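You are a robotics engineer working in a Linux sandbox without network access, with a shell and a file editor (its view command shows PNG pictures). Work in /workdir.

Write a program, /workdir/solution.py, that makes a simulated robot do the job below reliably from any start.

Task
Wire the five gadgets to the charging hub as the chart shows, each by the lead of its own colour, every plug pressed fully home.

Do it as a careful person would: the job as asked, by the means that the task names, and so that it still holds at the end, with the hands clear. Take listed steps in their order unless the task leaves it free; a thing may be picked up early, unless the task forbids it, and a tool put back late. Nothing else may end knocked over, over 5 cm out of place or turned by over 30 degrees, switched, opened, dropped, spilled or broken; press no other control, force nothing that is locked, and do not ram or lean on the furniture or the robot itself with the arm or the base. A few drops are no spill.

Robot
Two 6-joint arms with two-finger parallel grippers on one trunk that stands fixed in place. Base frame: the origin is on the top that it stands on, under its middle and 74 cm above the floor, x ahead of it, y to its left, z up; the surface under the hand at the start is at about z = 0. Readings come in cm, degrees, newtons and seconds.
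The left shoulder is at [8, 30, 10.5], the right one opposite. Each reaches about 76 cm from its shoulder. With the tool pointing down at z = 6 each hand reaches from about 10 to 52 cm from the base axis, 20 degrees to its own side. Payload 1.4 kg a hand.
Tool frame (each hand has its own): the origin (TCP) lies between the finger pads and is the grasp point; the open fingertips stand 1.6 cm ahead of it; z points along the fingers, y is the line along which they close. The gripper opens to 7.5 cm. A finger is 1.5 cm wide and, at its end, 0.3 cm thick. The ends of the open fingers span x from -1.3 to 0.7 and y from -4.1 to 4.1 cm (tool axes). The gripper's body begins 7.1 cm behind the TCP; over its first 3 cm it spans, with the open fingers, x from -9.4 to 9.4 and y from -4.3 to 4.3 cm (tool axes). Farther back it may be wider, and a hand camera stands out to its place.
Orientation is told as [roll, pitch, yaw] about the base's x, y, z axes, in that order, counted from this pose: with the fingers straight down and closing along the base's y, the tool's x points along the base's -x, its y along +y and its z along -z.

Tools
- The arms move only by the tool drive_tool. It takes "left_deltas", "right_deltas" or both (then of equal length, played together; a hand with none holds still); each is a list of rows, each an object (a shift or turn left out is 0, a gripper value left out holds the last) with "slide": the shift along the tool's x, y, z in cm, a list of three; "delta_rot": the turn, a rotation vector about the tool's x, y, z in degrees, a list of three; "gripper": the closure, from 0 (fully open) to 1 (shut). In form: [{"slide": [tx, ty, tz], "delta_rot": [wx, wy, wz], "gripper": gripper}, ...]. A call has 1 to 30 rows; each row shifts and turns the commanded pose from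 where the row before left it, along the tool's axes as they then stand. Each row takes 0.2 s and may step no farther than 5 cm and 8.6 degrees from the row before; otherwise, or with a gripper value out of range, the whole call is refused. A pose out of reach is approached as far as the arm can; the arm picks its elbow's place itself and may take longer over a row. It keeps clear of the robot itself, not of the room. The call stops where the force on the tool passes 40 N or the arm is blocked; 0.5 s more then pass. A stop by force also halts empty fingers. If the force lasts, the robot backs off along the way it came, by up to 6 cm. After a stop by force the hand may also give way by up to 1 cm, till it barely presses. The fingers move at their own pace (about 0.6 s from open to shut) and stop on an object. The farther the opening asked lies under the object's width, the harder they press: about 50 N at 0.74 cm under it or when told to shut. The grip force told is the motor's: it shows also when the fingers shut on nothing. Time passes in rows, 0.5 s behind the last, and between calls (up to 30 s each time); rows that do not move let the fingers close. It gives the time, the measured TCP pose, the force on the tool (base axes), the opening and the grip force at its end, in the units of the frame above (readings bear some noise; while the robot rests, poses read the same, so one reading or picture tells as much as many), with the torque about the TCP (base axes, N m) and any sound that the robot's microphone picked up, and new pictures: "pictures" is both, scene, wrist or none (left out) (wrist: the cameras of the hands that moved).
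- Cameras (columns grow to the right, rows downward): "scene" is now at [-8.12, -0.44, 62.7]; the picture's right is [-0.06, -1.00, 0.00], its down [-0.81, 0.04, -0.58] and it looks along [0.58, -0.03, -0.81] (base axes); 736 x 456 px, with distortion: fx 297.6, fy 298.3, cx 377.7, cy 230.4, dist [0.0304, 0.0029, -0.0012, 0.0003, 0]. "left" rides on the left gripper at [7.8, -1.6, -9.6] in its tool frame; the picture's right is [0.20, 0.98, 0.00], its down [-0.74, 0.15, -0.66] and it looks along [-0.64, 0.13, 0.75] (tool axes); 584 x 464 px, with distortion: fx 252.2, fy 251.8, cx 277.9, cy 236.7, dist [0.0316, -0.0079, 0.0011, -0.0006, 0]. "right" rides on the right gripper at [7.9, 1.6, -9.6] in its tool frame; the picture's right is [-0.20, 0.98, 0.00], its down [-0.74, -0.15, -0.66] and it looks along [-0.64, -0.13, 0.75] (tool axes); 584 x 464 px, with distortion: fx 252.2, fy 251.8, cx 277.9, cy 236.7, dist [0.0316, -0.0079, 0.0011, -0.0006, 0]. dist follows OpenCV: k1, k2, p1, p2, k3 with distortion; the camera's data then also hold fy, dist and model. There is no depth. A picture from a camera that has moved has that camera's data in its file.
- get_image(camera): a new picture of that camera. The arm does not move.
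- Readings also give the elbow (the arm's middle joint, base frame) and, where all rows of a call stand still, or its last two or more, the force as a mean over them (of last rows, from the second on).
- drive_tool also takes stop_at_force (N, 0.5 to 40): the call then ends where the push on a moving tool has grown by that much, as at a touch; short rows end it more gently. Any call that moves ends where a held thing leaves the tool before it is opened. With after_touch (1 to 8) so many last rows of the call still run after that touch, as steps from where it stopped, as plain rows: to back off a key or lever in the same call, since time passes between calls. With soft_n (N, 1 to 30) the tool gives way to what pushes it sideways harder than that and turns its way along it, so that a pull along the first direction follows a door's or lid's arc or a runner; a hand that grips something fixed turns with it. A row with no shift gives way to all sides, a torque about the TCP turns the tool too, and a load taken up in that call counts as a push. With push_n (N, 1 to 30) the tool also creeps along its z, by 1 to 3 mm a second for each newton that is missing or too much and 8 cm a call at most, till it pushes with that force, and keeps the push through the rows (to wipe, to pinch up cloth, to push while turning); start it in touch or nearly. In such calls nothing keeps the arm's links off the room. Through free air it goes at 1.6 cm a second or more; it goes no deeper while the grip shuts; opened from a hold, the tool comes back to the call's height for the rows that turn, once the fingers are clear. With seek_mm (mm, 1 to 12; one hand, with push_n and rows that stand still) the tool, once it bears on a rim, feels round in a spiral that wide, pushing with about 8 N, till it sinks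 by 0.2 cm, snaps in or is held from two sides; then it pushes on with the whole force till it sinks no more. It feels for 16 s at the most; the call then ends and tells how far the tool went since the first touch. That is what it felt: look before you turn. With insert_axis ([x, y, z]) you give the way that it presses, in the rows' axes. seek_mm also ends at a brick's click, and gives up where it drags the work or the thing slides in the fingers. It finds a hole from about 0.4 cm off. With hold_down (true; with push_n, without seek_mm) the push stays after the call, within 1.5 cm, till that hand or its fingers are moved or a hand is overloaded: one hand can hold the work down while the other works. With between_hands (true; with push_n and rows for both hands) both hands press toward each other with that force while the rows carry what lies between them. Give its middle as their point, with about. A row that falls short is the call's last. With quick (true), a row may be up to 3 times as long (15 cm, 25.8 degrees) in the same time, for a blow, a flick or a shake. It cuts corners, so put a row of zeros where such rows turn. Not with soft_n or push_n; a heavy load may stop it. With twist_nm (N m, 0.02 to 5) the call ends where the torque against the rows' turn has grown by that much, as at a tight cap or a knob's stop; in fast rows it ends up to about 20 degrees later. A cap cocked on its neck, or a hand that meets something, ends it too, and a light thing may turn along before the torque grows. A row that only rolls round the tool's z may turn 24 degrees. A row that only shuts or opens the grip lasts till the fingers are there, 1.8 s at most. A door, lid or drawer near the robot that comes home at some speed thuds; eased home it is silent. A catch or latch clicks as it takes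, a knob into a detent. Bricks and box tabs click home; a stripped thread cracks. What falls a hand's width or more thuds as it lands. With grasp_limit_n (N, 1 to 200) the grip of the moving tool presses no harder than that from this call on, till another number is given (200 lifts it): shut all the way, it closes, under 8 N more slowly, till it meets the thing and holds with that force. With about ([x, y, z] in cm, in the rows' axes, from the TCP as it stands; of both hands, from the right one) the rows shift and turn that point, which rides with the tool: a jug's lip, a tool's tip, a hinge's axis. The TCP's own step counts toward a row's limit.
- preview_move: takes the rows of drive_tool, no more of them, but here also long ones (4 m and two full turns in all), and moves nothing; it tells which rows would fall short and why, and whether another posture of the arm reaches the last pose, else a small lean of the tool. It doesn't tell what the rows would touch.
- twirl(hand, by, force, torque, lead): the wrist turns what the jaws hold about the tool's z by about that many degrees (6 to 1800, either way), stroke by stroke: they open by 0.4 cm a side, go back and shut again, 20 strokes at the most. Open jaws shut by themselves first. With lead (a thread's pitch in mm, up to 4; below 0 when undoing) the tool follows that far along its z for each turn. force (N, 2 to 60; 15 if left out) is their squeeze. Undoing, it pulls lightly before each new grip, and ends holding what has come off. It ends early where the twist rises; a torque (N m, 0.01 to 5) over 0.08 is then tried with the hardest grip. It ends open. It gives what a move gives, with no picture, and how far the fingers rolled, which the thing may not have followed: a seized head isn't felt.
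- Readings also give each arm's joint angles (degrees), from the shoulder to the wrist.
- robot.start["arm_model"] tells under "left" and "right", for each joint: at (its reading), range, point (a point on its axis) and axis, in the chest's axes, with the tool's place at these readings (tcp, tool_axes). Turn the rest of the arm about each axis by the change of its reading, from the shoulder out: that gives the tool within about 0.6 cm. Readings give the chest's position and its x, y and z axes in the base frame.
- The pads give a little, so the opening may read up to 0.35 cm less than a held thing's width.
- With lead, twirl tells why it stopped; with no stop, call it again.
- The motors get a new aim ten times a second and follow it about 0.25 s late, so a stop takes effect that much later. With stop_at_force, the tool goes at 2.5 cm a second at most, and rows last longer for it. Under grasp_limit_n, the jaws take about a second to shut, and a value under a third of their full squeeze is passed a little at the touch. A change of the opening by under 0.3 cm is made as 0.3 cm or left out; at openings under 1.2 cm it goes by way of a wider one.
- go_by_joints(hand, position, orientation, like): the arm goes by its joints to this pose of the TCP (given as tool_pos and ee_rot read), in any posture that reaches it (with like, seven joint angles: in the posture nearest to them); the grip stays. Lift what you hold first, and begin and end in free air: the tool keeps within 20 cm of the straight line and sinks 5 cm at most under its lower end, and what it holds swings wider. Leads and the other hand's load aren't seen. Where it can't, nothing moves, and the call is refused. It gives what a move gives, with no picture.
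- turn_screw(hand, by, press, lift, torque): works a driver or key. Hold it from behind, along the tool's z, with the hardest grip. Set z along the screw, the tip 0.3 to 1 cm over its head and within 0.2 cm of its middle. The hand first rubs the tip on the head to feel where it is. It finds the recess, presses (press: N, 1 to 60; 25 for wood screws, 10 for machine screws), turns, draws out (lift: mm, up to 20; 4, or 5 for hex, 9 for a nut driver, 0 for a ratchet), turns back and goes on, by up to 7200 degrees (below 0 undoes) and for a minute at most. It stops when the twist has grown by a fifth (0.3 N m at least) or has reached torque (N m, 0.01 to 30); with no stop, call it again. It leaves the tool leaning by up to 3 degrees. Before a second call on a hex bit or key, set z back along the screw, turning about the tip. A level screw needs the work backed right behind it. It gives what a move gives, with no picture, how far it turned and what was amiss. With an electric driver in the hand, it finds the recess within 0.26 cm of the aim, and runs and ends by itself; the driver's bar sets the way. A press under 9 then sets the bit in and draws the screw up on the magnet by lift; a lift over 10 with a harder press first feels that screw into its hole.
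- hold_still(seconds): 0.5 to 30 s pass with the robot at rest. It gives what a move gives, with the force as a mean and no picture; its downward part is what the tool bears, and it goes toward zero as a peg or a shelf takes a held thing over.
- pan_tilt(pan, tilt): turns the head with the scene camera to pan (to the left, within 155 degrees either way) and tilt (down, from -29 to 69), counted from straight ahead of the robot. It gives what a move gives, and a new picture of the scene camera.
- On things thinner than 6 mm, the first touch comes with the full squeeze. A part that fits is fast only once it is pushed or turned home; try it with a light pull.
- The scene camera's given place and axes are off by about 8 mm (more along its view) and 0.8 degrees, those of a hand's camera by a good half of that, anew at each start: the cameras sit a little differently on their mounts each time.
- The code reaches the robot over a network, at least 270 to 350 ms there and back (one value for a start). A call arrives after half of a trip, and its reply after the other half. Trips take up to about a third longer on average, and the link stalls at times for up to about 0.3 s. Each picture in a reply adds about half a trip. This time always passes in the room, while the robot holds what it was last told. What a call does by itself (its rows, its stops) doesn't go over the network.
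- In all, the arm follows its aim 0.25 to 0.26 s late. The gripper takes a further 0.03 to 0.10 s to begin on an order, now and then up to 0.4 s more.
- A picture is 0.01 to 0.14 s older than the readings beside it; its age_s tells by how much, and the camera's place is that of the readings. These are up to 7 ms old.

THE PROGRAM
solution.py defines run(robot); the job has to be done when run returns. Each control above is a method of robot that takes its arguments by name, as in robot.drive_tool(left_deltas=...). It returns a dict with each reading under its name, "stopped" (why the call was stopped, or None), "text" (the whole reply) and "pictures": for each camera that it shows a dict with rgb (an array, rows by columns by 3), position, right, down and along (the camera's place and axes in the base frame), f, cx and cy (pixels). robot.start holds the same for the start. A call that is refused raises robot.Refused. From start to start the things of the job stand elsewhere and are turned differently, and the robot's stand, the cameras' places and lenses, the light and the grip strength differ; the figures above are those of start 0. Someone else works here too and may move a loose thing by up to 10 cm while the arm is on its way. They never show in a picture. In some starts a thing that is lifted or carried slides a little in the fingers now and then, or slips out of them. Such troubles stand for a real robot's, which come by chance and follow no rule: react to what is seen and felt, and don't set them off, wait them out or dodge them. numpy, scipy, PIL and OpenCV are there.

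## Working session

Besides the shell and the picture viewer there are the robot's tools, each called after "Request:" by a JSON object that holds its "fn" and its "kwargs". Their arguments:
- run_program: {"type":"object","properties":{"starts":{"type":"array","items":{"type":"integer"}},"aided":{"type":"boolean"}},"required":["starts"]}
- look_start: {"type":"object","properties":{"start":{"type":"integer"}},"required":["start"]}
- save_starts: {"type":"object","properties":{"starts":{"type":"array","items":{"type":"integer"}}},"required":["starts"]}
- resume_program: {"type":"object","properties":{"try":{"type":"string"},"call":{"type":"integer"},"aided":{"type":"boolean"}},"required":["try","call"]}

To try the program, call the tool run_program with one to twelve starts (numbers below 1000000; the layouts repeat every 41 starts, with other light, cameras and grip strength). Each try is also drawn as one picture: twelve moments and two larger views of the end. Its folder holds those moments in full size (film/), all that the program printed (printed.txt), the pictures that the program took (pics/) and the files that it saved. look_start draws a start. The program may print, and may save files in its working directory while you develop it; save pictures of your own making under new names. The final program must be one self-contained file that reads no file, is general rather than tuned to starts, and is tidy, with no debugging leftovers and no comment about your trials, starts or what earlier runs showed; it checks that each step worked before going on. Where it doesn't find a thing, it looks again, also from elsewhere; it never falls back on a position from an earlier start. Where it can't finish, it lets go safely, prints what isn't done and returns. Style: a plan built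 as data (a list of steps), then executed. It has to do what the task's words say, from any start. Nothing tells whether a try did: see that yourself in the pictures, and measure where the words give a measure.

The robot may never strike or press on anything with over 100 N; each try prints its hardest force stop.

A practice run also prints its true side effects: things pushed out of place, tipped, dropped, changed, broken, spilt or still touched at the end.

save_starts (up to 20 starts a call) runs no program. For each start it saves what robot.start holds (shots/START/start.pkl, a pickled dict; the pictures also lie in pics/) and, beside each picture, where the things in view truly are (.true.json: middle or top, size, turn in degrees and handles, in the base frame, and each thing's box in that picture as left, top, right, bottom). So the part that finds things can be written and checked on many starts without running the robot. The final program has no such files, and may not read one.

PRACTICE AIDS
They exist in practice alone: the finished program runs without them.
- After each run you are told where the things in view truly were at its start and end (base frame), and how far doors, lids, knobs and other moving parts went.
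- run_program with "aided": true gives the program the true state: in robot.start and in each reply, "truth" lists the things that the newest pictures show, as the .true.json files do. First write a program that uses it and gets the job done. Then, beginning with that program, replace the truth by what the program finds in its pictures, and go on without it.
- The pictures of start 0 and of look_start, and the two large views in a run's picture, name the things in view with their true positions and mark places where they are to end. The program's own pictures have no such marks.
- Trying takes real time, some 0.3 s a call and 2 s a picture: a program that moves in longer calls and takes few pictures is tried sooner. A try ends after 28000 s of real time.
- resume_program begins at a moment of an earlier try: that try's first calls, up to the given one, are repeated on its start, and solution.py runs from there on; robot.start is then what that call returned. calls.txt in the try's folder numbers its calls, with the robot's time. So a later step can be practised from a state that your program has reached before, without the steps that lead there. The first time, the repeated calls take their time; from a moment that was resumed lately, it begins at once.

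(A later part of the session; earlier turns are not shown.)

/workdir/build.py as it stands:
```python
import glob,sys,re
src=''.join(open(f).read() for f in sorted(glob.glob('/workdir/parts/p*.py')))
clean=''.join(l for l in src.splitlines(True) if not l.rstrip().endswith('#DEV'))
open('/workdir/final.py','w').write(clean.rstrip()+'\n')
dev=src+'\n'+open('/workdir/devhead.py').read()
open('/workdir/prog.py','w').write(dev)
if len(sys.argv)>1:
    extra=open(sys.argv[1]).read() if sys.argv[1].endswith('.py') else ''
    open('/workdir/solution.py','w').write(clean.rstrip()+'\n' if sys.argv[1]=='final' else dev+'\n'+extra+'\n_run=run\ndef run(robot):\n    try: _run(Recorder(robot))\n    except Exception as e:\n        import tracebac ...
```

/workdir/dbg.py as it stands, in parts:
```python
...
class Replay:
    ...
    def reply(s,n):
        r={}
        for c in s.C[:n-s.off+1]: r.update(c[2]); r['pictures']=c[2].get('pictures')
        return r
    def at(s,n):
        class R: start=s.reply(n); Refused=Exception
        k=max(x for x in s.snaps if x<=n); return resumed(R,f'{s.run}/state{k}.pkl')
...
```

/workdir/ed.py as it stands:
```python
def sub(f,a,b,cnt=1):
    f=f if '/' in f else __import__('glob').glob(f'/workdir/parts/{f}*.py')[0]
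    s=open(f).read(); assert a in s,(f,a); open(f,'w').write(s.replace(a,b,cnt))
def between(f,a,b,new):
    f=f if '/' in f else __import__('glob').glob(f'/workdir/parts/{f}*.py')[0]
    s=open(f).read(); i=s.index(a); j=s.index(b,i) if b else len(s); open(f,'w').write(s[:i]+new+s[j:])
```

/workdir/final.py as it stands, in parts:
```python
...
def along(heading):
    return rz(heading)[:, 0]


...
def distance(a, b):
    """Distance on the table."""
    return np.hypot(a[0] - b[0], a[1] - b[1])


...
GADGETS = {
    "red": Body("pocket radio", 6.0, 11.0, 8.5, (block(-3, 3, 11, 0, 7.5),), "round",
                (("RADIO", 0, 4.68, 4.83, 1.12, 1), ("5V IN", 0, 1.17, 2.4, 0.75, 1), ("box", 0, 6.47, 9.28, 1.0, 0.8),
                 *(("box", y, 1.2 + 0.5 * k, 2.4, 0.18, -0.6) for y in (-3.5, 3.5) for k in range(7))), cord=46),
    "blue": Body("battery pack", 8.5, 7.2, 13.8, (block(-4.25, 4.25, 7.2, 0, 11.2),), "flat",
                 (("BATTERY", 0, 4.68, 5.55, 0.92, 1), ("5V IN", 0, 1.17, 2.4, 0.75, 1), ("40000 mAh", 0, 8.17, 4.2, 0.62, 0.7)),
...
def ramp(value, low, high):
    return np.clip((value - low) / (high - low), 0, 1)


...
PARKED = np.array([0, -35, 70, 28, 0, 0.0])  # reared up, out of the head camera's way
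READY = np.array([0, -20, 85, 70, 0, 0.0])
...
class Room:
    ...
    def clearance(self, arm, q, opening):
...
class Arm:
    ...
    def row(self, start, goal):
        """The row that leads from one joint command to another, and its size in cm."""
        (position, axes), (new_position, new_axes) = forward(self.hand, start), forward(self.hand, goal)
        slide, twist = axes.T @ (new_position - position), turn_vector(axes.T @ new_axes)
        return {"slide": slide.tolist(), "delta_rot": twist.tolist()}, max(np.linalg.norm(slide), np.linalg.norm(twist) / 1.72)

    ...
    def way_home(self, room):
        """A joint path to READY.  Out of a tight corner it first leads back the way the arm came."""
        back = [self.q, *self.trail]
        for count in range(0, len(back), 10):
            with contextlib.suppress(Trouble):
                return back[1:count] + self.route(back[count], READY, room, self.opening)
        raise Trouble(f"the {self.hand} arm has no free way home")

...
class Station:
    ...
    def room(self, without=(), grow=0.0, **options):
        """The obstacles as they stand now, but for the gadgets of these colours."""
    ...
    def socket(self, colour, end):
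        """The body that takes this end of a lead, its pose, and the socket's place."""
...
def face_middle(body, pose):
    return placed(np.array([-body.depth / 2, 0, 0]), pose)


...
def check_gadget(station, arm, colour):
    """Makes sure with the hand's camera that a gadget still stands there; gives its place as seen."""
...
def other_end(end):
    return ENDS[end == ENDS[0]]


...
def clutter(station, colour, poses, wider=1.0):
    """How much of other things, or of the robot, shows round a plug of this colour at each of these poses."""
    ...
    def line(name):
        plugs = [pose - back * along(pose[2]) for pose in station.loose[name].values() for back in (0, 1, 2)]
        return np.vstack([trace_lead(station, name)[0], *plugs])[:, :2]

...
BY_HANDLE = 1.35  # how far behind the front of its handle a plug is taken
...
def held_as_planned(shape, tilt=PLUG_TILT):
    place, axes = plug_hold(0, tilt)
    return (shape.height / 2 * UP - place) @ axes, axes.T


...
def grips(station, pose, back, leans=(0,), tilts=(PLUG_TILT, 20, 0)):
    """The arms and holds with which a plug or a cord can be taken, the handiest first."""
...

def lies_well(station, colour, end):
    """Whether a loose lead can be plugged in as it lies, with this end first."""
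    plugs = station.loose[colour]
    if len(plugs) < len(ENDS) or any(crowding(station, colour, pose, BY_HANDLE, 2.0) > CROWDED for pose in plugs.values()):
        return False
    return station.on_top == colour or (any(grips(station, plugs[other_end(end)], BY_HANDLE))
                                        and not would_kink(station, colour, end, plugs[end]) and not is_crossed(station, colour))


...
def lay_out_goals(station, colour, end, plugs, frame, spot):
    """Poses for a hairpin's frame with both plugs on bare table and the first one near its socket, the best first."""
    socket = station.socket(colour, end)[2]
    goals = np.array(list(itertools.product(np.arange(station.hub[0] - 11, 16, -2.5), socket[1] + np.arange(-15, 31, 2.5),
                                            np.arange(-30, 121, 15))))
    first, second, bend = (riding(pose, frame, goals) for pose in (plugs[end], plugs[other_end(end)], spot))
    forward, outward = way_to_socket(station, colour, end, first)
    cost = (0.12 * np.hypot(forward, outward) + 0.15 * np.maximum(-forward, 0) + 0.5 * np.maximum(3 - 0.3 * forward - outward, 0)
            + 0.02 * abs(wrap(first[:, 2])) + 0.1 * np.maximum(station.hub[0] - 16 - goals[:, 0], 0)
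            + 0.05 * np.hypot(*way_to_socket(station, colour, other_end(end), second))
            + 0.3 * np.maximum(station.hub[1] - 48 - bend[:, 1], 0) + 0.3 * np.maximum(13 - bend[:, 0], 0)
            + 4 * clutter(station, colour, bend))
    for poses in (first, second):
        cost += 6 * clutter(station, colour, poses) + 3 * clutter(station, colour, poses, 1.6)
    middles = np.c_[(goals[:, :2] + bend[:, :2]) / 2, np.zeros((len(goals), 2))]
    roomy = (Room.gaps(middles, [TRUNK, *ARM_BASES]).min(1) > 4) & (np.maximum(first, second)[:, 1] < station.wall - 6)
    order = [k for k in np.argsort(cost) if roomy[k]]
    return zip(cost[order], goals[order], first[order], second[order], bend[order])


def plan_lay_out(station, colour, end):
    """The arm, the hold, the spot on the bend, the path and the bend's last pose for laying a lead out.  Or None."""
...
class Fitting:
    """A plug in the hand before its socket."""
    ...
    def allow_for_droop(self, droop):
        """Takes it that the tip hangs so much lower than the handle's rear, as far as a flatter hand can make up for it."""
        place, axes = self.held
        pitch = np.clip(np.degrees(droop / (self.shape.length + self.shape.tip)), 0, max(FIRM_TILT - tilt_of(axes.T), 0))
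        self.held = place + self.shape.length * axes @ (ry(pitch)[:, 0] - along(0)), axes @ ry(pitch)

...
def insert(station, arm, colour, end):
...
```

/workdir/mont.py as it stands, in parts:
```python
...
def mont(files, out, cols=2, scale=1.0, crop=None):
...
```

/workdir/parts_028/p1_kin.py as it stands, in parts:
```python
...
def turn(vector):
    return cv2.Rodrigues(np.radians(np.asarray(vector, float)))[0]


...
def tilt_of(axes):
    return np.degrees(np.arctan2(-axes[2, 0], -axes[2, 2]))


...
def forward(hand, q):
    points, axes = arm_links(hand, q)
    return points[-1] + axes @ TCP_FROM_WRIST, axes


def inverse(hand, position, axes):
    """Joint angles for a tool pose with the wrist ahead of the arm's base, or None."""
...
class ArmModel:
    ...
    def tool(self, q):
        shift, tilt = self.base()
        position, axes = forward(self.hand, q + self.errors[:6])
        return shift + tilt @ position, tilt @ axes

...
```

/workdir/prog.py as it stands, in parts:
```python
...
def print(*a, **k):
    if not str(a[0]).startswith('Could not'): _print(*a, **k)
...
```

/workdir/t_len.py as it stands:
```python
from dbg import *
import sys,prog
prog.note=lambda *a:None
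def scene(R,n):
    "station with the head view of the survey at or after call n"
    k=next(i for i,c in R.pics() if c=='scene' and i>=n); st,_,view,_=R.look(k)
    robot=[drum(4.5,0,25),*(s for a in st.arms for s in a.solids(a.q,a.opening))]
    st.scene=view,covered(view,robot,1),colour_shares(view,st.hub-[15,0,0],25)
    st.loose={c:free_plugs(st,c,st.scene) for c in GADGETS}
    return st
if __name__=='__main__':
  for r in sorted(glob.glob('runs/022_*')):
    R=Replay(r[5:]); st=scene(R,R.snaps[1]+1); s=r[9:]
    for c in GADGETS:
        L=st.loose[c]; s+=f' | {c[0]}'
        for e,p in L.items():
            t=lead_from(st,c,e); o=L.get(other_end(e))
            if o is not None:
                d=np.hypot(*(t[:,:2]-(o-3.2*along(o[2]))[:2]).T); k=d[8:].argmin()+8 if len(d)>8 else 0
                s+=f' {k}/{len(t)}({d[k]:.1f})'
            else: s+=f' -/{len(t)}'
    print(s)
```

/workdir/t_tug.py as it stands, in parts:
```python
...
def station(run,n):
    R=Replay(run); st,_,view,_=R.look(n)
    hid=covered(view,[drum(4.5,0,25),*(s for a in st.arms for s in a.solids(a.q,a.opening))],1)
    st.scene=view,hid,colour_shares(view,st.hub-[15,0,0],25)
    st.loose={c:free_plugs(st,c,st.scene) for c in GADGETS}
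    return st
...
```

View /workdir/v/a.png

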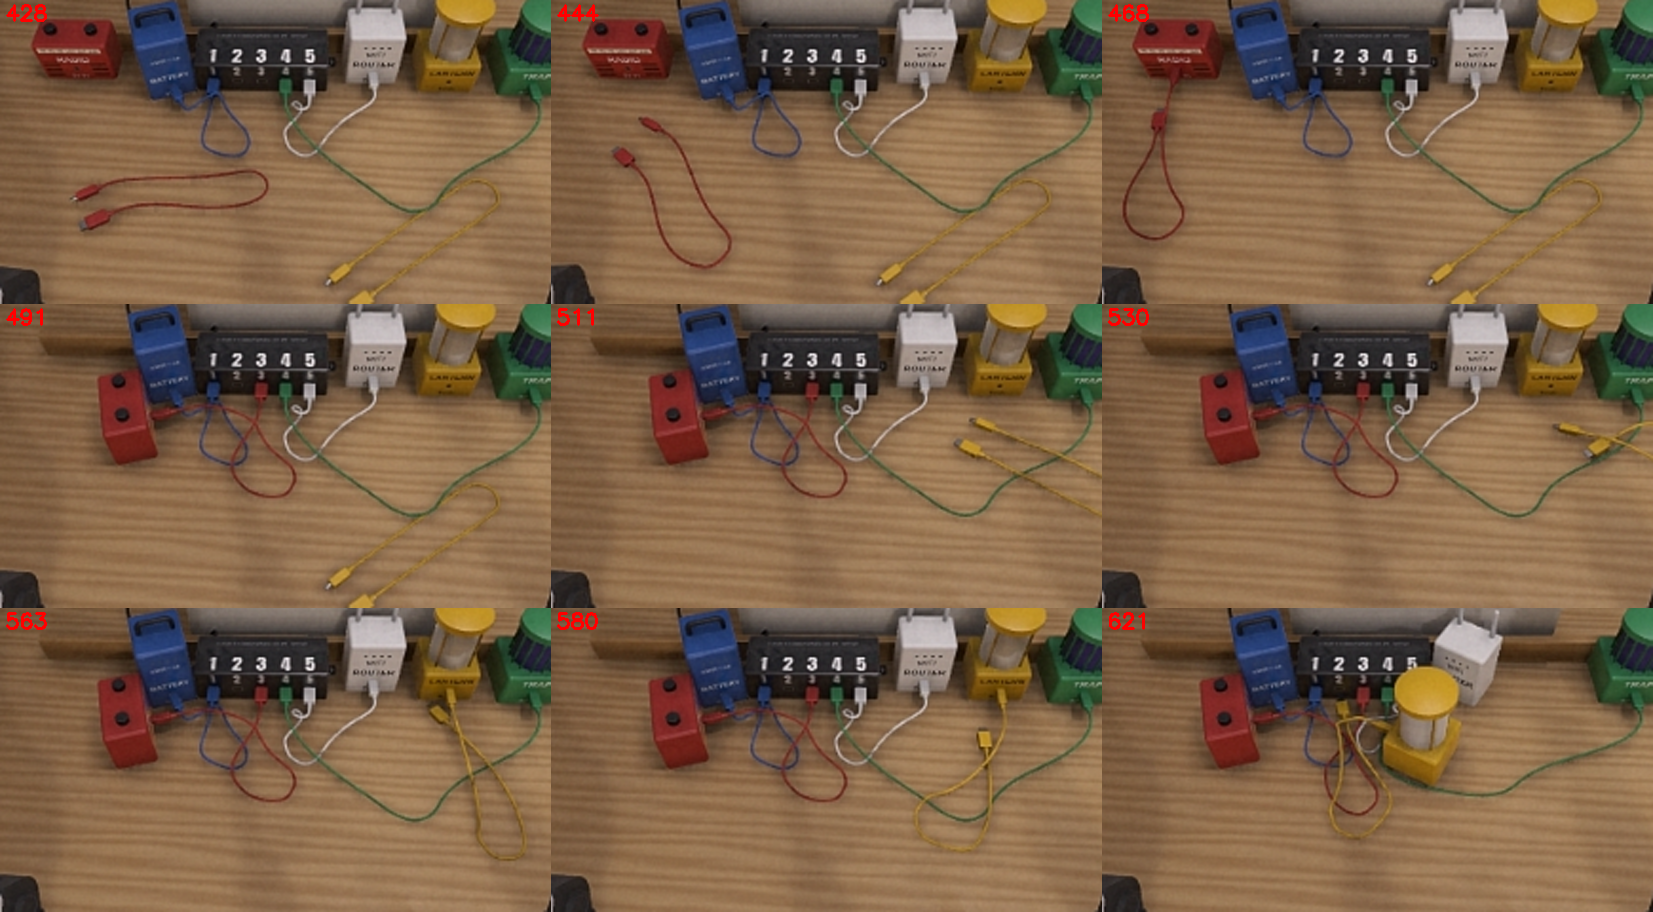

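```bash
cd /workdir && cat > t_drag.py <<'E'
from dbg import *
import sys
num=lambda s:np.array([float(x) for x in re.findall(r'-?\d+\.?\d*(?:e[-+]\d+)?',s)])
rows=[]
for f in sorted(glob.glob('runs/'+(sys.argv[1] if len(sys.argv)>1 else '02[568]')+'_*/log.txt')):
    G={}; cur=None; first={}; laid={}
    for l in open(f):
        m=re.match(r'#(\d+)',l)
        if m: n=int(m[1])
        if l.startswith('  gadget'):
            c=l.split()[1]; v=num(l); p=v[:3] if v[3]>.45 else v[:3]+v[4:7]
            if cur and cur['c']==c: cur['d']=distance(p,G[c]); cur['a']=abs(p[2]-G[c][2]); rows.append(cur) if cur['car'] else 0; cur=None
            G[c]=p
        if l.startswith('LAY'): laid[l.split()[1]]=1
        if l.startswith('TAKE'):
            c,e=l.split()[1:3]; s=face_middle(GADGETS[c],G[c]); p=num(l)[:3]
            if e=='hub': cur=dict(r=f[5:17],n=n,c=c,rel=p-s,car=False,first=first.get(c),laid=c in laid)
            else: first[c]=p-s
        if l.startswith('face') and cur: cur['car']=True
print(len(rows),sum(r['d']>1.5 for r in rows))
for r in rows:
    if r['d']>1.2: print(r['r'],r['n'],r['c'],r['rel'].round(0),'first',None if r['first'] is None else r['first'].round(0),r['laid'],round(r['d'],1),round(r['a']))
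ims=[]
for cs in (('red','blue'),('white','yellow','green')):
    im=np.full((600,800,3),255,np.uint8); P=lambda p:(int(400-p[1]*18),int(20-p[0]*18))
    cv2.line(im,P((0,0)),P((-15,0)),(0,160,0),1)
    for r in rows:
        if r['c'] in cs:
            p=r['rel']; col=(0,0,255) if r['d']>1.5 else (0,160,255) if r['d']>.7 else (120,120,120)
            cv2.line(im,P(p),P(p-3*along(p[2])),col,2); cv2.circle(im,P(p),3,col,-1)
    ims.append(im)
mont(ims,'v/a.png',2,.9)
E
python3 t_drag.py
```

```text
175 5
026_start166 544 yellow [ -1.   9. -31.] first [-8.  1. -1.] True 3.0 42
026_start173 258 blue [ -2.  -0. -23.] first [-14.  -7.  19.] True 1.6 19
028_start172 399 blue [ -2.  -1. -18.] first [-7. -6. 58.] True 1.7 17
028_start172 468 red [-7.  2. 14.] first [-8. -4. 58.] True 15.2 76
028_start172 580 yellow [-6.  3. 15.] first [-6. -1. 69.] True 24.0 30
```

View /workdir/v/a.png

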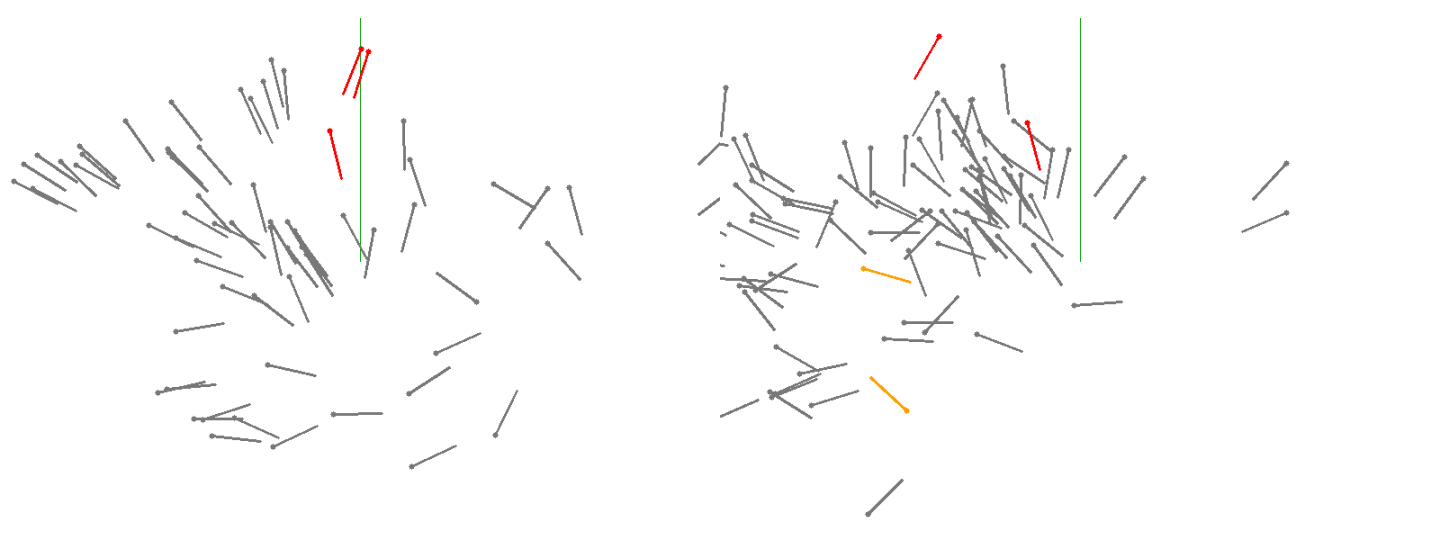

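```bash
cd /workdir && python3 - <<'E'
from ed import *
sub('p8a','''def lies_well(''','''def in_the_lane(station, colour, end, poses):
    """How far the second plug lies in the way of the first one's cord, which would come to lie over it."""
    x, y = abs(station.socket(colour, end)[2] - poses).T[:2]
    return np.maximum(7 - y, 0) * ramp(x, 18, 12)


def lies_well(''')
sub('p8a','''    return station.on_top == colour or (any(grips(station, plugs[other_end(end)], BY_HANDLE))
                                        and not would_kink''','''    second = plugs[other_end(end)]
    return station.on_top == colour or (any(grips(station, second, BY_HANDLE)) and in_the_lane(station, colour, end, second) < 3
                                        and not would_kink''')
sub('p8a','''            + 4 * clutter(station, colour, bend))''','''            + 4 * clutter(station, colour, bend) + 0.6 * in_the_lane(station, colour, end, second))''')
E
python3 build.py dev; cat > t_a.py <<'E'
from t_len import *
import time
R=Replay('028_start180'); st=R.at(647); arm=st.arms[1]
# the trail, from the recorded rows
q=READY.copy(); pose=forward('right',PARKED); trail=[]
for n in range(634,648):
    for row in R.C[n][1]['right_deltas']:
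        pose=pose[0]+pose[1]@np.array(row.get('slide',[0,0,0.])),pose[1]@turn(np.array(row.get('delta_rot',[0,0,0.])))
        q=inverse('right',*pose)
        if q is not None: trail.insert(0,q)
arm.trail=trail; t=time.time(); p=arm.way_home(st.room()); print(len(trail),len(p),time.time()-t,[arm.model.tool(q)[0].round(0).tolist() for q in p[::6]],min(st.room().clearance(arm,q,2) for q in p))
R=Replay('028_start196'); st=R.at(401); f=Fitting(st,st.arms[1],'green','hub'); f.held=held_as_planned(f.shape); print(f.tip,tilt_of(f.tool(0)[1]))
st.reply=R.reply(402); print(f.tip); f.allow_for_droop(0.5); print(f.tip,tilt_of(f.tool(0)[1])); f.allow_for_droop(0.5); print(f.tip,tilt_of(f.tool(0)[1]))
for n,c in ((428,'red'),(491,'yellow')):
    st=scene(Replay('028_start172'),n); plan_lay_out(st,c,'gadget'); print(st.predicted,st.socket(c,'gadget')[2])
R=Replay('028_start170'); st=R.at(115); prog.note=print; print(check_gadget(st,st.arms[1],'green'))
E
grep -n "^def " parts/p1_kin.py | tr '\n' ' '; python3 t_a.py
```

```text
14:def rx(angle): 19:def ry(angle): 24:def rz(angle): 29:def turn(vector): 33:def turn_vector(matrix): 37:def wrap(angle): 41:def along(heading): 45:def bearing(vector): 49:def distance(a, b): 54:def aim(heading, tilt): 59:def tilt_of(axes): 63:def arm_base(hand): 67:def arm_links(hand, q): 81:def forward(hand, q): 86:def inverse(hand, position, axes): 105:def read_joints(reply, hand): 110:def read_pose(reply, hand): 136 48 2.9218995571136475 [[-2.0, -9.0, 9.0], [-1.0, -9.0, 1.0], [2.0, -9.0, 6.0], [6.0, -9.0, 14.0], [14.0, -9.0, 19.0], [21.0, -12.0, 22.0], [27.0, -17.0, 26.0], [31.0, -24.0, 29.0]] -0.27995780906495327
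[-5.96  0.19  0.6 ] 42.0
[-1.98 -0.08 -1.3 ]
[-2.02 -0.09 -1.8 ] 49.95774715459477
[-2.08 -0.09 -2.11] 55.0
({'gadget': array([32.7 , 26.65, 64.45]), 'hub': array([28.83, 28.62, 61.9 ])}, np.float64(4.092394408769431)) [45.   32.63  2.8 ]
({'gadget': array([ 37.52, -16.73,  62.12]), 'hub': array([ 34.  , -14.71,  58.  ])}, np.float64(5.631165016002035)) [ 42.76 -23.22   2.8 ]
check_gadget green [ 0.08 -0.4 ] 0.54 11634
[ 59.38 -30.04 -31.03]
```

Request:
{"fn": "run_program", "kwargs": {"starts": [183,184,185,186,189,192,194,197,200,201,221,222]}}

```text
start 183: the program ran to its end; ended at 2009 s after 801 calls; force stops 0; side effects: none; picture: runs/030_start183/film.png
truly, at the start (base frame, cm): red lead middle [16.0, 14.0, 0.2]; red wide plug middle [15.0, 27.5, 0.5], turned -5.0 degrees; red small plug middle [19.3, 27.2, 0.6], turned -5.0 degrees; blue lead middle [29.7, 17.9, 0.2]; blue wide plug middle [30.4, 28.0, 0.5], turned -17.0 degrees; blue small plug middle [34.6, 26.6, 0.5], turned -17.0 degrees; white lead middle [29.2, -12.4, 0.2]; white wide plug middle [23.9, -3.8, 0.5], turned 19.0 degrees; white small plug middle [28.1, -2.5, 0.5], turned 19.0 degrees; yellow lead middle [23.2, -41.4, 0.3]; yellow wide plug middle [22.5, -27.4, 0.5], turned -6.0 degrees; yellow small plug middle [26.9, -27.8, 0.6], turned -6.0 degrees; green lead middle [35.7, -19.6, 0.2]; green wide plug middle [34.9, -6.2, 0.5], turned 21.0 degrees; green small plug middle [39.0, -4.7, 0.5], turned 21.0 degrees; pocket radio middle [45.6, 21.2, 4.3], turned -74.0 degrees
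truly, at the end (base frame, cm): red lead middle [20.2, -5.6, 0.8]; red wide plug middle [31.9, -8.0, 0.9], turned -125.0 degrees; red small plug middle [32.6, -12.0, 0.7], turned -99.0 degrees; blue lead middle [33.1, 10.6, 1.6]; white lead middle [33.2, -12.4, 1.5]; white wide plug middle [42.0, -7.7, 2.8], turned -90.0 degrees; white small plug middle [43.4, -16.5, 2.8], turned -94.0 degrees; yellow lead middle [30.8, -13.0, 1.0]; yellow wide plug middle [42.0, 3.1, 2.8], turned -89.0 degrees; green lead middle [31.4, -19.5, 1.4]; green wide plug middle [42.0, -4.1, 2.8], turned -88.0 degrees; battery pack middle [47.2, 15.5, 6.9], turned -90.0 degrees; wifi router middle [48.2, -16.7, 7.3], turned -91.0 degrees; pocket radio middle [48.5, 25.4, 4.3], turned -90.0 degrees; emergency lantern middle [47.4, -28.3, 7.5], turned -90.0 degrees
CRASH RuntimeError('call limit')

start 184: the program ran to its end; ended at 1801 s after 719 calls; force stops 0; side effects: none; picture: runs/030_start184/film.png
truly, at the start (base frame, cm): red lead middle [26.8, 24.7, 0.2]; red wide plug middle [22.6, 36.5, 0.5], turned 29.0 degrees; red small plug middle [26.4, 38.6, 0.6], turned 29.0 degrees; blue lead middle [31.3, 13.3, 0.2]; blue wide plug middle [31.4, 23.4, 0.5], turned -13.0 degrees; blue small plug middle [35.7, 22.3, 0.5], turned -13.0 degrees; white lead middle [29.0, -11.1, 0.2]; white wide plug middle [25.3, -1.7, 0.5], turned 9.0 degrees; white small plug middle [29.7, -1.1, 0.5], turned 9.0 degrees; yellow lead middle [21.2, -26.4, 0.2]; yellow wide plug middle [15.5, -13.5, 0.5], turned 15.0 degrees; yellow small plug middle [19.7, -12.4, 0.6], turned 15.0 degrees; green lead middle [33.4, -27.2, 0.3]; green wide plug middle [30.0, -12.6, 0.6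], turned 4.0 degrees; green small plug middle [34.4, -12.2, 0.5], turned 5.0 degrees; pocket radio middle [46.2, 33.4, 4.3], turned -86.0 degrees
truly, at the end (base frame, cm): red lead middle [34.7, 19.4, 1.9]; red wide plug middle [42.0, 4.5, 2.8], turned -91.0 degrees; red small plug middle [44.2, 33.3, 2.8], turned -90.0 degrees; blue lead middle [33.1, 16.0, 1.4]; blue wide plug middle [42.0, 11.7, 2.8], turned -91.0 degrees; blue small plug middle [41.5, 20.7, 2.8], turned -89.0 degrees; white lead middle [33.3, -7.7, 1.5]; white wide plug middle [42.0, -2.7, 2.8], turned -90.0 degrees; white small plug middle [43.5, -12.1, 2.8], turned -90.0 degrees; yellow lead middle [31.0, -8.5, 1.7]; yellow wide plug middle [42.0, 8.1, 2.9], turned -90.0 degrees; yellow small plug middle [41.9, -24.3, 2.9], turned -90.0 degrees; green lead middle [30.8, -17.1, 1.0]; green wide plug middle [42.0, 0.9, 2.8], turned -90.0 degrees; green small plug middle [41.2, -35.9, 2.8], turned -91.0 degrees
All five gadgets are wired to the hub.

start 185: the program ran to its end; ended at 1280 s after 516 calls; force stops 0; side effects: none; picture: runs/030_start185/film.png
truly, at the start (base frame, cm): red lead middle [14.6, 15.8, 0.2]; red wide plug middle [21.1, 27.7, 0.5], turned -38.0 degrees; red small plug middle [24.6, 25.0, 0.6], turned -38.0 degrees; blue lead middle [32.1, 12.7, 0.2]; blue wide plug middle [32.0, 22.8, 0.5], turned -12.0 degrees; blue small plug middle [36.3, 21.7, 0.5], turned -12.0 degrees; white lead middle [32.5, -10.8, 0.2]; white wide plug middle [32.6, -0.7, 0.5], turned -13.0 degrees; white small plug middle [36.9, -1.8, 0.5], turned -13.0 degrees; yellow lead middle [19.2, -37.1, 0.2]; yellow wide plug middle [15.8, -23.5, 0.5],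 turned 5.0 degrees; yellow small plug middle [20.1, -23.1, 0.6], turned 5.0 degrees; green lead middle [35.9, -27.9, 0.2]; green wide plug middle [36.3, -13.7, 0.5], turned 5.0 degrees; green small plug middle [40.6, -13.4, 0.5], turned 5.0 degrees; wifi router middle [48.1, -22.2, 7.3], turned -90.0 degrees
truly, at the end (base frame, cm): red lead middle [35.0, 8.9, 1.9]; red wide plug middle [42.0, -5.5, 2.8], turned -90.0 degrees; red small plug middle [44.2, 22.8, 2.8], turned -90.0 degrees; blue lead middle [33.2, 5.2, 1.6]; blue wide plug middle [42.0, 1.7, 2.8], turned -91.0 degrees; blue small plug middle [41.5, 10.1, 2.8], turned -89.0 degrees; white lead middle [33.3, -18.2, 1.4]; white wide plug middle [42.0, -12.7, 2.8], turned -90.0 degrees; white small plug middle [43.5, -22.2, 2.8], turned -90.0 degrees; yellow lead middle [30.7, -17.5, 1.3]; yellow wide plug middle [42.0, -1.9, 2.8], turned -90.0 degrees; yellow small plug middle [42.0, -33.0, 2.8], turned -90.0 degrees; green lead middle [29.9, -25.5, 1.1]; green wide plug middle [42.0, -9.1, 2.8], turned -90.0 degrees; green small plug middle [41.2, -43.6, 2.8], turned -93.0 degrees
All five gadgets are wired to the hub.

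start 186: the program ran to its end; ended at 1297 s after 512 calls; force stops 0; side effects: none; picture: runs/030_start186/film.png
truly, at the start (base frame, cm): red lead middle [19.4, 41.1, 0.3]; red wide plug middle [16.4, 54.9, 0.5], turned 6.0 degrees; red small plug middle [21.1, 54.1, 0.6], turned 7.0 degrees; blue lead middle [26.6, 39.0, 0.4]; blue wide plug middle [31.1, 47.8, 0.5], turned -37.0 degrees; blue small plug middle [34.0, 45.8, 0.5], turned -38.0 degrees; white lead middle [21.7, 10.7, 0.2]; white wide plug middle [18.3, 20.5, 0.5], turned -2.0 degrees; white small plug middle [22.7, 20.2, 0.5], turned -2.0 degrees; yellow lead middle [9.7, -6.6, 0.2]; yellow wide plug middle [16.0, 6.0, 0.5], turned -36.0 degrees; yellow small plug middle [19.6, 3.4, 0.6], turned -35.0 degrees; green lead middle [31.3, 5.4, 0.2]; green wide plug middle [36.1, 19.6, 0.5], turned -27.0 degrees; green small plug middle [39.9, 17.5, 0.5], turned -27.0 degrees; battery pack middle [46.3, 41.5, 6.9], turned -78.0 degrees
truly, at the end (base frame, cm): red lead middle [34.7, 39.8, 1.8]; red wide plug middle [42.0, 24.5, 2.9], turned -91.0 degrees; red small plug middle [44.2, 54.0, 2.8], turned -90.0 degrees; blue lead middle [33.3, 36.4, 1.4]; blue wide plug middle [42.0, 31.7, 2.8], turned -91.0 degrees; blue small plug middle [41.5, 41.6, 2.8], turned -88.0 degrees; white lead middle [33.4, 11.1, 1.6]; white wide plug middle [42.0, 17.3, 2.8], turned -90.0 degrees; white small plug middle [43.5, 8.1, 2.8], turned -90.0 degrees; yellow lead middle [31.0, 12.0, 1.4]; yellow wide plug middle [42.0, 28.1, 2.9], turned -90.0 degrees; yellow small plug middle [41.9, -3.9, 2.8], turned -90.0 degrees; green lead middle [30.5, 2.8, 1.0]; green wide plug middle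 [42.0, 20.9, 2.8], turned -90.0 degrees; green small plug middle [41.2, -15.0, 2.8], turned -90.0 degrees
All five gadgets are wired to the hub.

start 189: the program ran to its end; ended at 1369 s after 538 calls; force stops 0; side effects: none; picture: runs/030_start189/film.png
truly, at the start (base frame, cm): red lead middle [22.7, 18.3, 0.2]; red wide plug middle [13.5, 28.0, 0.5], turned 21.0 degrees; red small plug middle [17.6, 29.6, 0.6], turned 21.0 degrees; blue lead middle [36.8, 35.3, 0.2]; blue wide plug middle [40.5, 43.9, 0.5], turned -23.0 degrees; blue small plug middle [44.5, 42.0, 0.5], turned -23.0 degrees; white lead middle [20.5, -1.3, 0.2]; white wide plug middle [21.5, 8.8, 0.5], turned -18.0 degrees; white small plug middle [25.6, 7.2, 0.5], turned -18.0 degrees; yellow lead middle [28.8, -29.8, 0.2]; yellow wide plug middle [20.5, -18.4, 0.5], turned 27.0 degrees; yellow small plug middle [24.4, -16.4, 0.6], turned 27.0 degrees; green lead middle [37.3, -26.5, 0.2]; green wide plug middle [35.0, -11.8, 0.5], turned 3.0 degrees; green small plug middle [39.4, -11.7, 0.5], turned 3.0 degrees; pocket radio middle [42.3, 31.5, 4.3], turned -104.0 degrees
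truly, at the end (base frame, cm): red lead middle [38.4, 14.6, 2.6]; red wide plug middle [42.0, 4.5, 2.7], turned -90.0 degrees; red small plug middle [44.2, 31.3, 2.8], turned -90.0 degrees; blue lead middle [33.3, 15.9, 1.4]; blue wide plug middle [42.0, 11.7, 2.8], turned -90.0 degrees; blue small plug middle [41.5, 20.6, 2.8], turned -90.0 degrees; white lead middle [33.3, -8.2, 1.7]; white wide plug middle [42.0, -2.7, 2.8], turned -90.0 degrees; white small plug middle [43.5, -12.4, 2.8], turned -90.0 degrees; yellow lead middle [30.8, -7.6, 1.2]; yellow wide plug middle [42.0, 8.1, 2.8], turned -89.0 degrees; yellow small plug middle [42.0, -23.4, 2.8], turned -90.0 degrees; green lead middle [30.3, -16.6, 1.2]; green wide plug middle [42.0, 0.9, 2.8], turned -89.0 degrees; green small plug middle [41.2, -35.5, 2.8], turned -92.0 degrees
All five gadgets are wired to the hub.

start 192: the program ran to its end; ended at 1788 s after 686 calls; force stops 0; side effects: none; picture: runs/030_start192/film.png
truly, at the start (base frame, cm): red lead middle [7.4, 52.9, 0.2]; red wide plug middle [11.9, 65.6, 0.5], turned -29.0 degrees; red small plug middle [15.8, 63.6, 0.6], turned -29.0 degrees; blue lead middle [32.3, 70.4, 0.2]; blue wide plug middle [30.1, 80.2, 0.5], turned 0.0 degrees; blue small plug middle [34.5, 80.1, 0.5], turned 0.0 degrees; white lead middle [30.7, 40.5, 0.2]; white wide plug middle [32.0, 48.5, 0.5], turned 7.0 degrees; white small plug middle [36.3, 48.9, 0.5], turned 7.0 degrees; yellow lead middle [25.4, 20.4, 0.2]; yellow wide plug middle [31.1, 33.3, 0.5], turned -32.0 degrees; yellow small plug middle [34.8, 30.9, 0.6], turned -33.0 degrees; green lead middle [35.9, 27.6, 0.3]; green wide plug middle [33.6, 40.2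, 0.5], turned 35.0 degrees; green small plug middle [37.2, 42.6, 0.5], turned 35.0 degrees; wifi router middle [43.5, 29.0, 7.3], turned -79.0 degrees
truly, at the end (base frame, cm): red lead middle [39.3, 56.2, 1.2]; red wide plug middle [42.0, 44.5, 2.8], turned -90.0 degrees; red small plug middle [44.2, 73.0, 2.8], turned -90.0 degrees; blue lead middle [33.9, 54.2, 1.7]; blue wide plug middle [42.0, 51.7, 2.8], turned -91.0 degrees; blue small plug middle [41.5, 60.9, 2.8], turned -88.0 degrees; white lead middle [34.6, 31.5, 1.7]; white wide plug middle [42.0, 37.3, 2.8], turned -89.0 degrees; white small plug middle [43.4, 28.3, 2.7], turned -90.0 degrees; yellow lead middle [32.9, 29.8, 1.6]; yellow wide plug middle [41.8, 47.9, 2.8], turned -84.0 degrees; yellow small plug middle [41.9, 16.8, 2.8], turned -91.0 degrees; green lead middle [30.7, 23.4, 0.9]; green wide plug middle [42.0, 40.8, 2.8], turned -89.0 degrees; green small plug middle [41.2, 4.4, 2.8], turned -91.0 degrees
All five gadgets are wired to the hub.

start 194: the program ran to its end; ended at 2157 s after 801 calls; force stops 1, the hardest at 40 N; side effects: gadget trap is still touched; picture: runs/030_start194/film.png
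truly, at the start (base frame, cm): red lead middle [28.0, 26.2, 0.2]; red wide plug middle [32.2, 37.5, 0.5], turned -5.0 degrees; red small plug middle [36.6, 37.1, 0.6], turned -5.0 degrees; blue lead middle [30.8, 15.5, 0.2]; blue wide plug middle [30.6, 25.6, 0.5], turned -11.0 degrees; blue small plug middle [34.9, 24.7, 0.5], turned -11.0 degrees; white lead middle [17.0, -8.7, 0.2]; white wide plug middle [18.9, 1.2, 0.5], turned -24.0 degrees; white small plug middle [22.9, -0.6, 0.5], turned -24.0 degrees; yellow lead middle [22.7, -38.5, 0.3]; yellow wide plug middle [22.9, -24.5, 0.5], turned -10.0 degrees; yellow small plug middle [27.3, -25.2, 0.6], turned -10.0 degrees; green lead middle [31.1, -22.2, 0.2]; green wide plug middle [28.2, -7.4, 0.5], turned 3.0 degrees; green small plug middle [32.6, -7.3, 0.5], turned 3.0 degrees; emergency lantern middle [46.2, -23.7, 7.5], turned -96.0 degrees
truly, at the end (base frame, cm): red lead middle [34.9, 19.0, 1.1]; red small plug middle [44.2, 33.5, 2.8], turned -89.0 degrees; blue lead middle [25.4, 15.7, 0.3]; blue wide plug middle [23.2, 27.7, 0.5], turned -10.0 degrees; blue small plug middle [35.3, 21.0, 0.5], turned -31.0 degrees; white lead middle [13.8, -5.2, 0.3]; white wide plug middle [17.1, 3.6, 0.5], turned -41.0 degrees; white small plug middle [20.4, 2.7, 0.5], turned -21.0 degrees; yellow lead middle [20.6, -37.8, 0.3]; yellow wide plug middle [21.0, -24.3, 0.5], turned -10.0 degrees; yellow small plug middle [22.7, -23.8, 0.6], turned -3.0 degrees; green lead middle [34.0, -21.4, 0.2]; green wide plug middle [28.3, -7.4, 0.5], turned 16.0 degrees; green small plug middle [32.1, -6.9, 0.5], turned 5.0 degrees; mosquito trap middle [25.6, -30.1, 54.1], turned 170.0 degrees; wifi router middle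 [48.2, -12.0, 7.3], turned -90.0 degrees
CRASH RuntimeError('call limit')

start 197: the program ran to its end; ended at 1897 s after 721 calls; force stops 0; side effects: none; picture: runs/030_start197/film.png
truly, at the start (base frame, cm): red lead middle [19.3, 24.8, 0.2]; blue lead middle [34.2, 30.5, 0.2]; blue wide plug middle [31.0, 40.1, 0.5], turned 6.0 degrees; blue small plug middle [35.4, 40.4, 0.5], turned 6.0 degrees; white lead middle [31.1, 9.9, 0.2]; white wide plug middle [26.5, 18.6, 0.5], turned 21.0 degrees; white small plug middle [30.7, 20.0, 0.5], turned 21.0 degrees; yellow lead middle [9.6, -7.4, 0.2]; yellow wide plug middle [12.1, 6.5, 0.5], turned -19.0 degrees; yellow small plug middle [16.3, 5.0, 0.6], turned -19.0 degrees; green lead middle [34.8, -18.7, 0.2]; green wide plug middle [33.9, -4.7, 0.5], turned 14.0 degrees; green small plug middle [38.2, -3.8, 0.5], turned 14.0 degrees; battery pack middle [43.2, 29.2, 6.9], turned -100.0 degrees; mosquito trap middle [40.7, -25.2, 6.8], turned -103.0 degrees; pocket radio middle [46.0, 41.8, 4.3], turned -105.0 degrees
truly, at the end (base frame, cm): red lead middle [39.6, 17.4, 2.9]; red wide plug middle [42.0, 14.5, 2.8], turned -91.0 degrees; red small plug middle [38.5, 27.3, 2.8], turned 46.0 degrees; blue lead middle [33.2, 24.5, 1.1]; blue wide plug middle [42.0, 21.7, 2.8], turned -90.0 degrees; blue small plug middle [41.2, 29.6, 2.7], turned -82.0 degrees; white lead middle [33.2, 2.7, 1.5]; white wide plug middle [42.0, 7.3, 2.8], turned -89.0 degrees; white small plug middle [43.5, -1.8, 2.8], turned -90.0 degrees; yellow lead middle [30.8, 1.9, 1.4]; yellow wide plug middle [42.0, 18.1, 2.8], turned -89.0 degrees; yellow small plug middle [41.8, -12.3, 2.8],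 turned -90.0 degrees; green lead middle [30.6, -6.7, 1.0]; green wide plug middle [42.0, 10.9, 2.8], turned -89.0 degrees; green small plug middle [41.2, -24.9, 2.8], turned -90.0 degrees
All five gadgets are wired to the hub.

start 200: the program ran to its end; ended at 1674 s after 672 calls; force stops 0; side effects: none; picture: runs/030_start200/film.png
truly, at the start (base frame, cm): red lead middle [25.9, 26.8, 0.4]; red small plug middle [25.3, 40.2, 0.6], turned 13.0 degrees; blue lead middle [23.9, 21.0, 0.2]; blue wide plug middle [23.0, 31.0, 0.5], turned -7.0 degrees; blue small plug middle [27.4, 30.4, 0.5], turned -8.0 degrees; white lead middle [33.7, -9.2, 0.5]; white wide plug middle [34.1, -2.2, 0.5], turned 24.0 degrees; white small plug middle [38.2, -0.6, 0.5], turned 24.0 degrees; yellow lead middle [23.6, -30.8, 0.2]; yellow wide plug middle [19.4, -17.3, 0.5], turned 8.0 degrees; yellow small plug middle [23.8, -16.7, 0.6], turned 8.0 degrees; green lead middle [32.7, -29.1, 0.2]; green wide plug middle [29.2, -14.4, 0.5], turned 5.0 degrees; green small plug middle [33.6, -14.2, 0.5], turned 5.0 degrees; pocket radio middle [43.2, 33.6, 4.3], turned -70.0 degrees; battery pack middle [43.3, 20.3, 6.9], turned -101.0 degrees
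truly, at the end (base frame, cm): red lead middle [35.7, 18.9, 1.9]; red wide plug middle [42.0, 4.5, 2.8], turned -90.0 degrees; red small plug middle [44.2, 33.0, 2.8], turned -90.0 degrees; blue lead middle [33.3, 15.3, 1.5]; blue wide plug middle [42.0, 11.7, 2.8], turned -90.0 degrees; blue small plug middle [41.5, 20.7, 2.8], turned -88.0 degrees; white lead middle [34.4, -4.4, 1.2]; white wide plug middle [42.0, -2.7, 2.9], turned -89.0 degrees; white small plug middle [43.5, -11.8, 2.8], turned -87.0 degrees; yellow lead middle [30.8, -7.1, 1.1]; yellow wide plug middle [41.9, 8.1, 2.8], turned -89.0 degrees; yellow small plug middle [42.0, -22.9, 2.8], turned -90.0 degrees; green lead middle [32.9, -15.3, 1.4]; green wide plug middle [42.0, 0.9, 2.8], turned -90.0 degrees; green small plug middle [41.2, -32.0, 2.8], turned -91.0 degrees
All five gadgets are wired to the hub.

start 201: the program ran to its end; ended at 1143 s after 425 calls; force stops 0; side effects: none; picture: runs/030_start201/film.png
truly, at the start (base frame, cm): red lead middle [27.4, 52.7, 0.5]; red wide plug middle [33.3, 64.7, 0.5], turned -36.0 degrees; red small plug middle [36.9, 62.1, 0.6], turned -36.0 degrees; blue lead middle [29.0, 46.3, 0.2]; blue wide plug middle [33.1, 55.5, 0.5], turned -37.0 degrees; blue small plug middle [36.5, 52.8, 0.5], turned -37.0 degrees; white lead middle [26.0, 13.4, 0.2]; white wide plug middle [24.2, 23.1, 0.5], turned 4.0 degrees; white small plug middle [28.6, 23.2, 0.5], turned 4.0 degrees; yellow lead middle [13.2, -5.8, 0.2]; yellow wide plug middle [15.3, 8.1, 0.5], turned -18.0 degrees; yellow small plug middle [19.5, 6.7, 0.6], turned -18.0 degrees; green lead middle [26.3, -3.5, 0.2]; green wide plug middle [29.4, 11.2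, 0.5], turned -20.0 degrees; green small plug middle [33.5, 9.5, 0.5], turned -20.0 degrees; battery pack middle [46.2, 41.0, 6.9], turned -83.0 degrees
truly, at the end (base frame, cm): red lead middle [35.2, 35.5, 2.2]; red wide plug middle [42.0, 24.5, 2.8], turned -90.0 degrees; red small plug middle [44.2, 52.5, 2.8], turned -90.0 degrees; blue lead middle [33.2, 36.2, 1.6]; blue wide plug middle [42.0, 31.7, 2.8], turned -90.0 degrees; blue small plug middle [41.5, 41.1, 2.8], turned -90.0 degrees; white lead middle [33.2, 12.7, 1.8]; white wide plug middle [42.0, 17.3, 2.9], turned -90.0 degrees; white small plug middle [43.5, 8.3, 2.8], turned -90.0 degrees; yellow lead middle [30.7, 12.6, 1.1]; yellow wide plug middle [42.0, 28.1, 2.8], turned -90.0 degrees; yellow small plug middle [41.9, -3.0, 2.8], turned -90.0 degrees; green lead middle [31.6, 0.4, 1.1]; green wide plug middle [42.0, 20.9, 2.8], turned -88.0 degrees; green small plug middle [41.2, -15.5, 2.8], turned -90.0 degrees
All five gadgets are wired to the hub.

start 221: the program ran to its end; ended at 1542 s after 594 calls; force stops 0; side effects: none; picture: runs/030_start221/film.png
truly, at the start (base frame, cm): red lead middle [13.1, 16.8, 0.2]; red wide plug middle [16.7, 29.9, 0.5], turned -24.0 degrees; red small plug middle [20.7, 28.1, 0.6], turned -24.0 degrees; blue lead middle [30.7, 6.5, 0.2]; blue wide plug middle [28.2, 16.3, 0.5], turned 2.0 degrees; blue small plug middle [32.6, 16.3, 0.5], turned 2.0 degrees; white lead middle [32.2, -19.4, 0.4]; white wide plug middle [32.8, -13.8, 0.5], turned 30.0 degrees; white small plug middle [36.7, -11.8, 0.5], turned 30.0 degrees; yellow lead middle [14.3, -29.6, 0.2]; yellow wide plug middle [12.1, -15.7, 0.5],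 turned 0.0 degrees; yellow small plug middle [16.5, -15.7, 0.6], turned 0.0 degrees; green lead middle [34.2, -39.3, 0.2]; green wide plug middle [30.6, -24.7, 0.5], turned 6.0 degrees; green small plug middle [34.9, -24.4, 0.5], turned 6.0 degrees; wifi router middle [45.6, -22.7, 7.3], turned -103.0 degrees
truly, at the end (base frame, cm): red lead middle [40.4, 13.3, 1.0]; red wide plug middle [41.8, -5.5, 2.9], turned -90.0 degrees; red small plug middle [39.2, 21.3, 2.7], turned -123.0 degrees; blue lead middle [40.7, -1.0, 1.8]; blue wide plug middle [42.0, 1.7, 2.8], turned -90.0 degrees; blue small plug middle [41.0, 8.1, 2.8], turned -71.0 degrees; white lead middle [34.1, -15.5, 1.6]; white wide plug middle [42.0, -12.7, 2.8], turned -89.0 degrees; white small plug middle [43.5, -22.7, 2.8], turned -90.0 degrees; yellow lead middle [31.2, -18.4, 1.3]; yellow wide plug middle [42.0, -1.9, 2.9], turned -90.0 degrees; yellow small plug middle [42.0, -34.6, 2.8], turned -91.0 degrees; green lead middle [30.3, -26.9, 1.2]; green wide plug middle [42.0, -9.1, 2.8], turned -89.0 degrees; green small plug middle [41.2, -45.2, 2.8], turned -92.0 degrees
All five gadgets are wired to the hub.

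start 222: the program ran to its end; ended at 1703 s after 621 calls; force stops 0; side effects: none; picture: runs/030_start222/film.png
truly, at the start (base frame, cm): red lead middle [32.4, 20.4, 0.2]; red wide plug middle [29.7, 33.7, 0.5], turned 2.0 degrees; red small plug middle [34.1, 33.9, 0.6], turned 2.0 degrees; blue lead middle [29.8, 4.1, 0.3]; blue wide plug middle [27.1, 13.9, 0.5], turned 3.0 degrees; blue small plug middle [31.5, 13.9, 0.5], turned 2.0 degrees; white lead middle [23.1, -15.9, 0.2]; white wide plug middle [22.8, -5.8, 0.5], turned -11.0 degrees; white small plug middle [27.1, -6.7, 0.5], turned -11.0 degrees; yellow lead middle [17.6, -32.9, 0.2]; yellow wide plug middle [14.1, -19.2, 0.5], turned 5.0 degrees; yellow small plug middle [18.5, -18.8, 0.6], turned 5.0 degrees; green lead middle [36.7, -32.7, 0.2]; green wide plug middle [33.2, -19.2, 0.5], turned 25.0 degrees; green small plug middle [37.2, -17.4, 0.5], turned 25.0 degrees; pocket radio middle [44.2, 23.4, 4.3], turned -96.0 degrees
truly, at the end (base frame, cm): red lead middle [34.7, 9.4, 1.2]; red wide plug middle [42.0, -5.5, 2.8], turned -91.0 degrees; red small plug middle [44.2, 23.2, 2.8], turned -90.0 degrees; blue lead middle [33.1, 5.9, 1.5]; blue wide plug middle [42.0, 1.7, 2.8], turned -90.0 degrees; blue small plug middle [41.5, 10.5, 2.8], turned -90.0 degrees; white lead middle [33.3, -18.2, 1.6]; white wide plug middle [42.0, -12.7, 2.8], turned -90.0 degrees; white small plug middle [43.5, -22.3, 2.8], turned -90.0 degrees; yellow lead middle [30.7, -17.3, 1.4]; yellow wide plug middle [42.0, -1.9, 2.8], turned -90.0 degrees; yellow small plug middle [41.9, -32.6, 2.8], turned -90.0 degrees; green lead middle [30.2, -26.2, 1.1]; green wide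 plug middle [42.0, -9.1, 2.8], turned -89.0 degrees; green small plug middle [41.2, -44.3, 2.8], turned -90.0 degrees
All five gadgets are wired to the hub.
```

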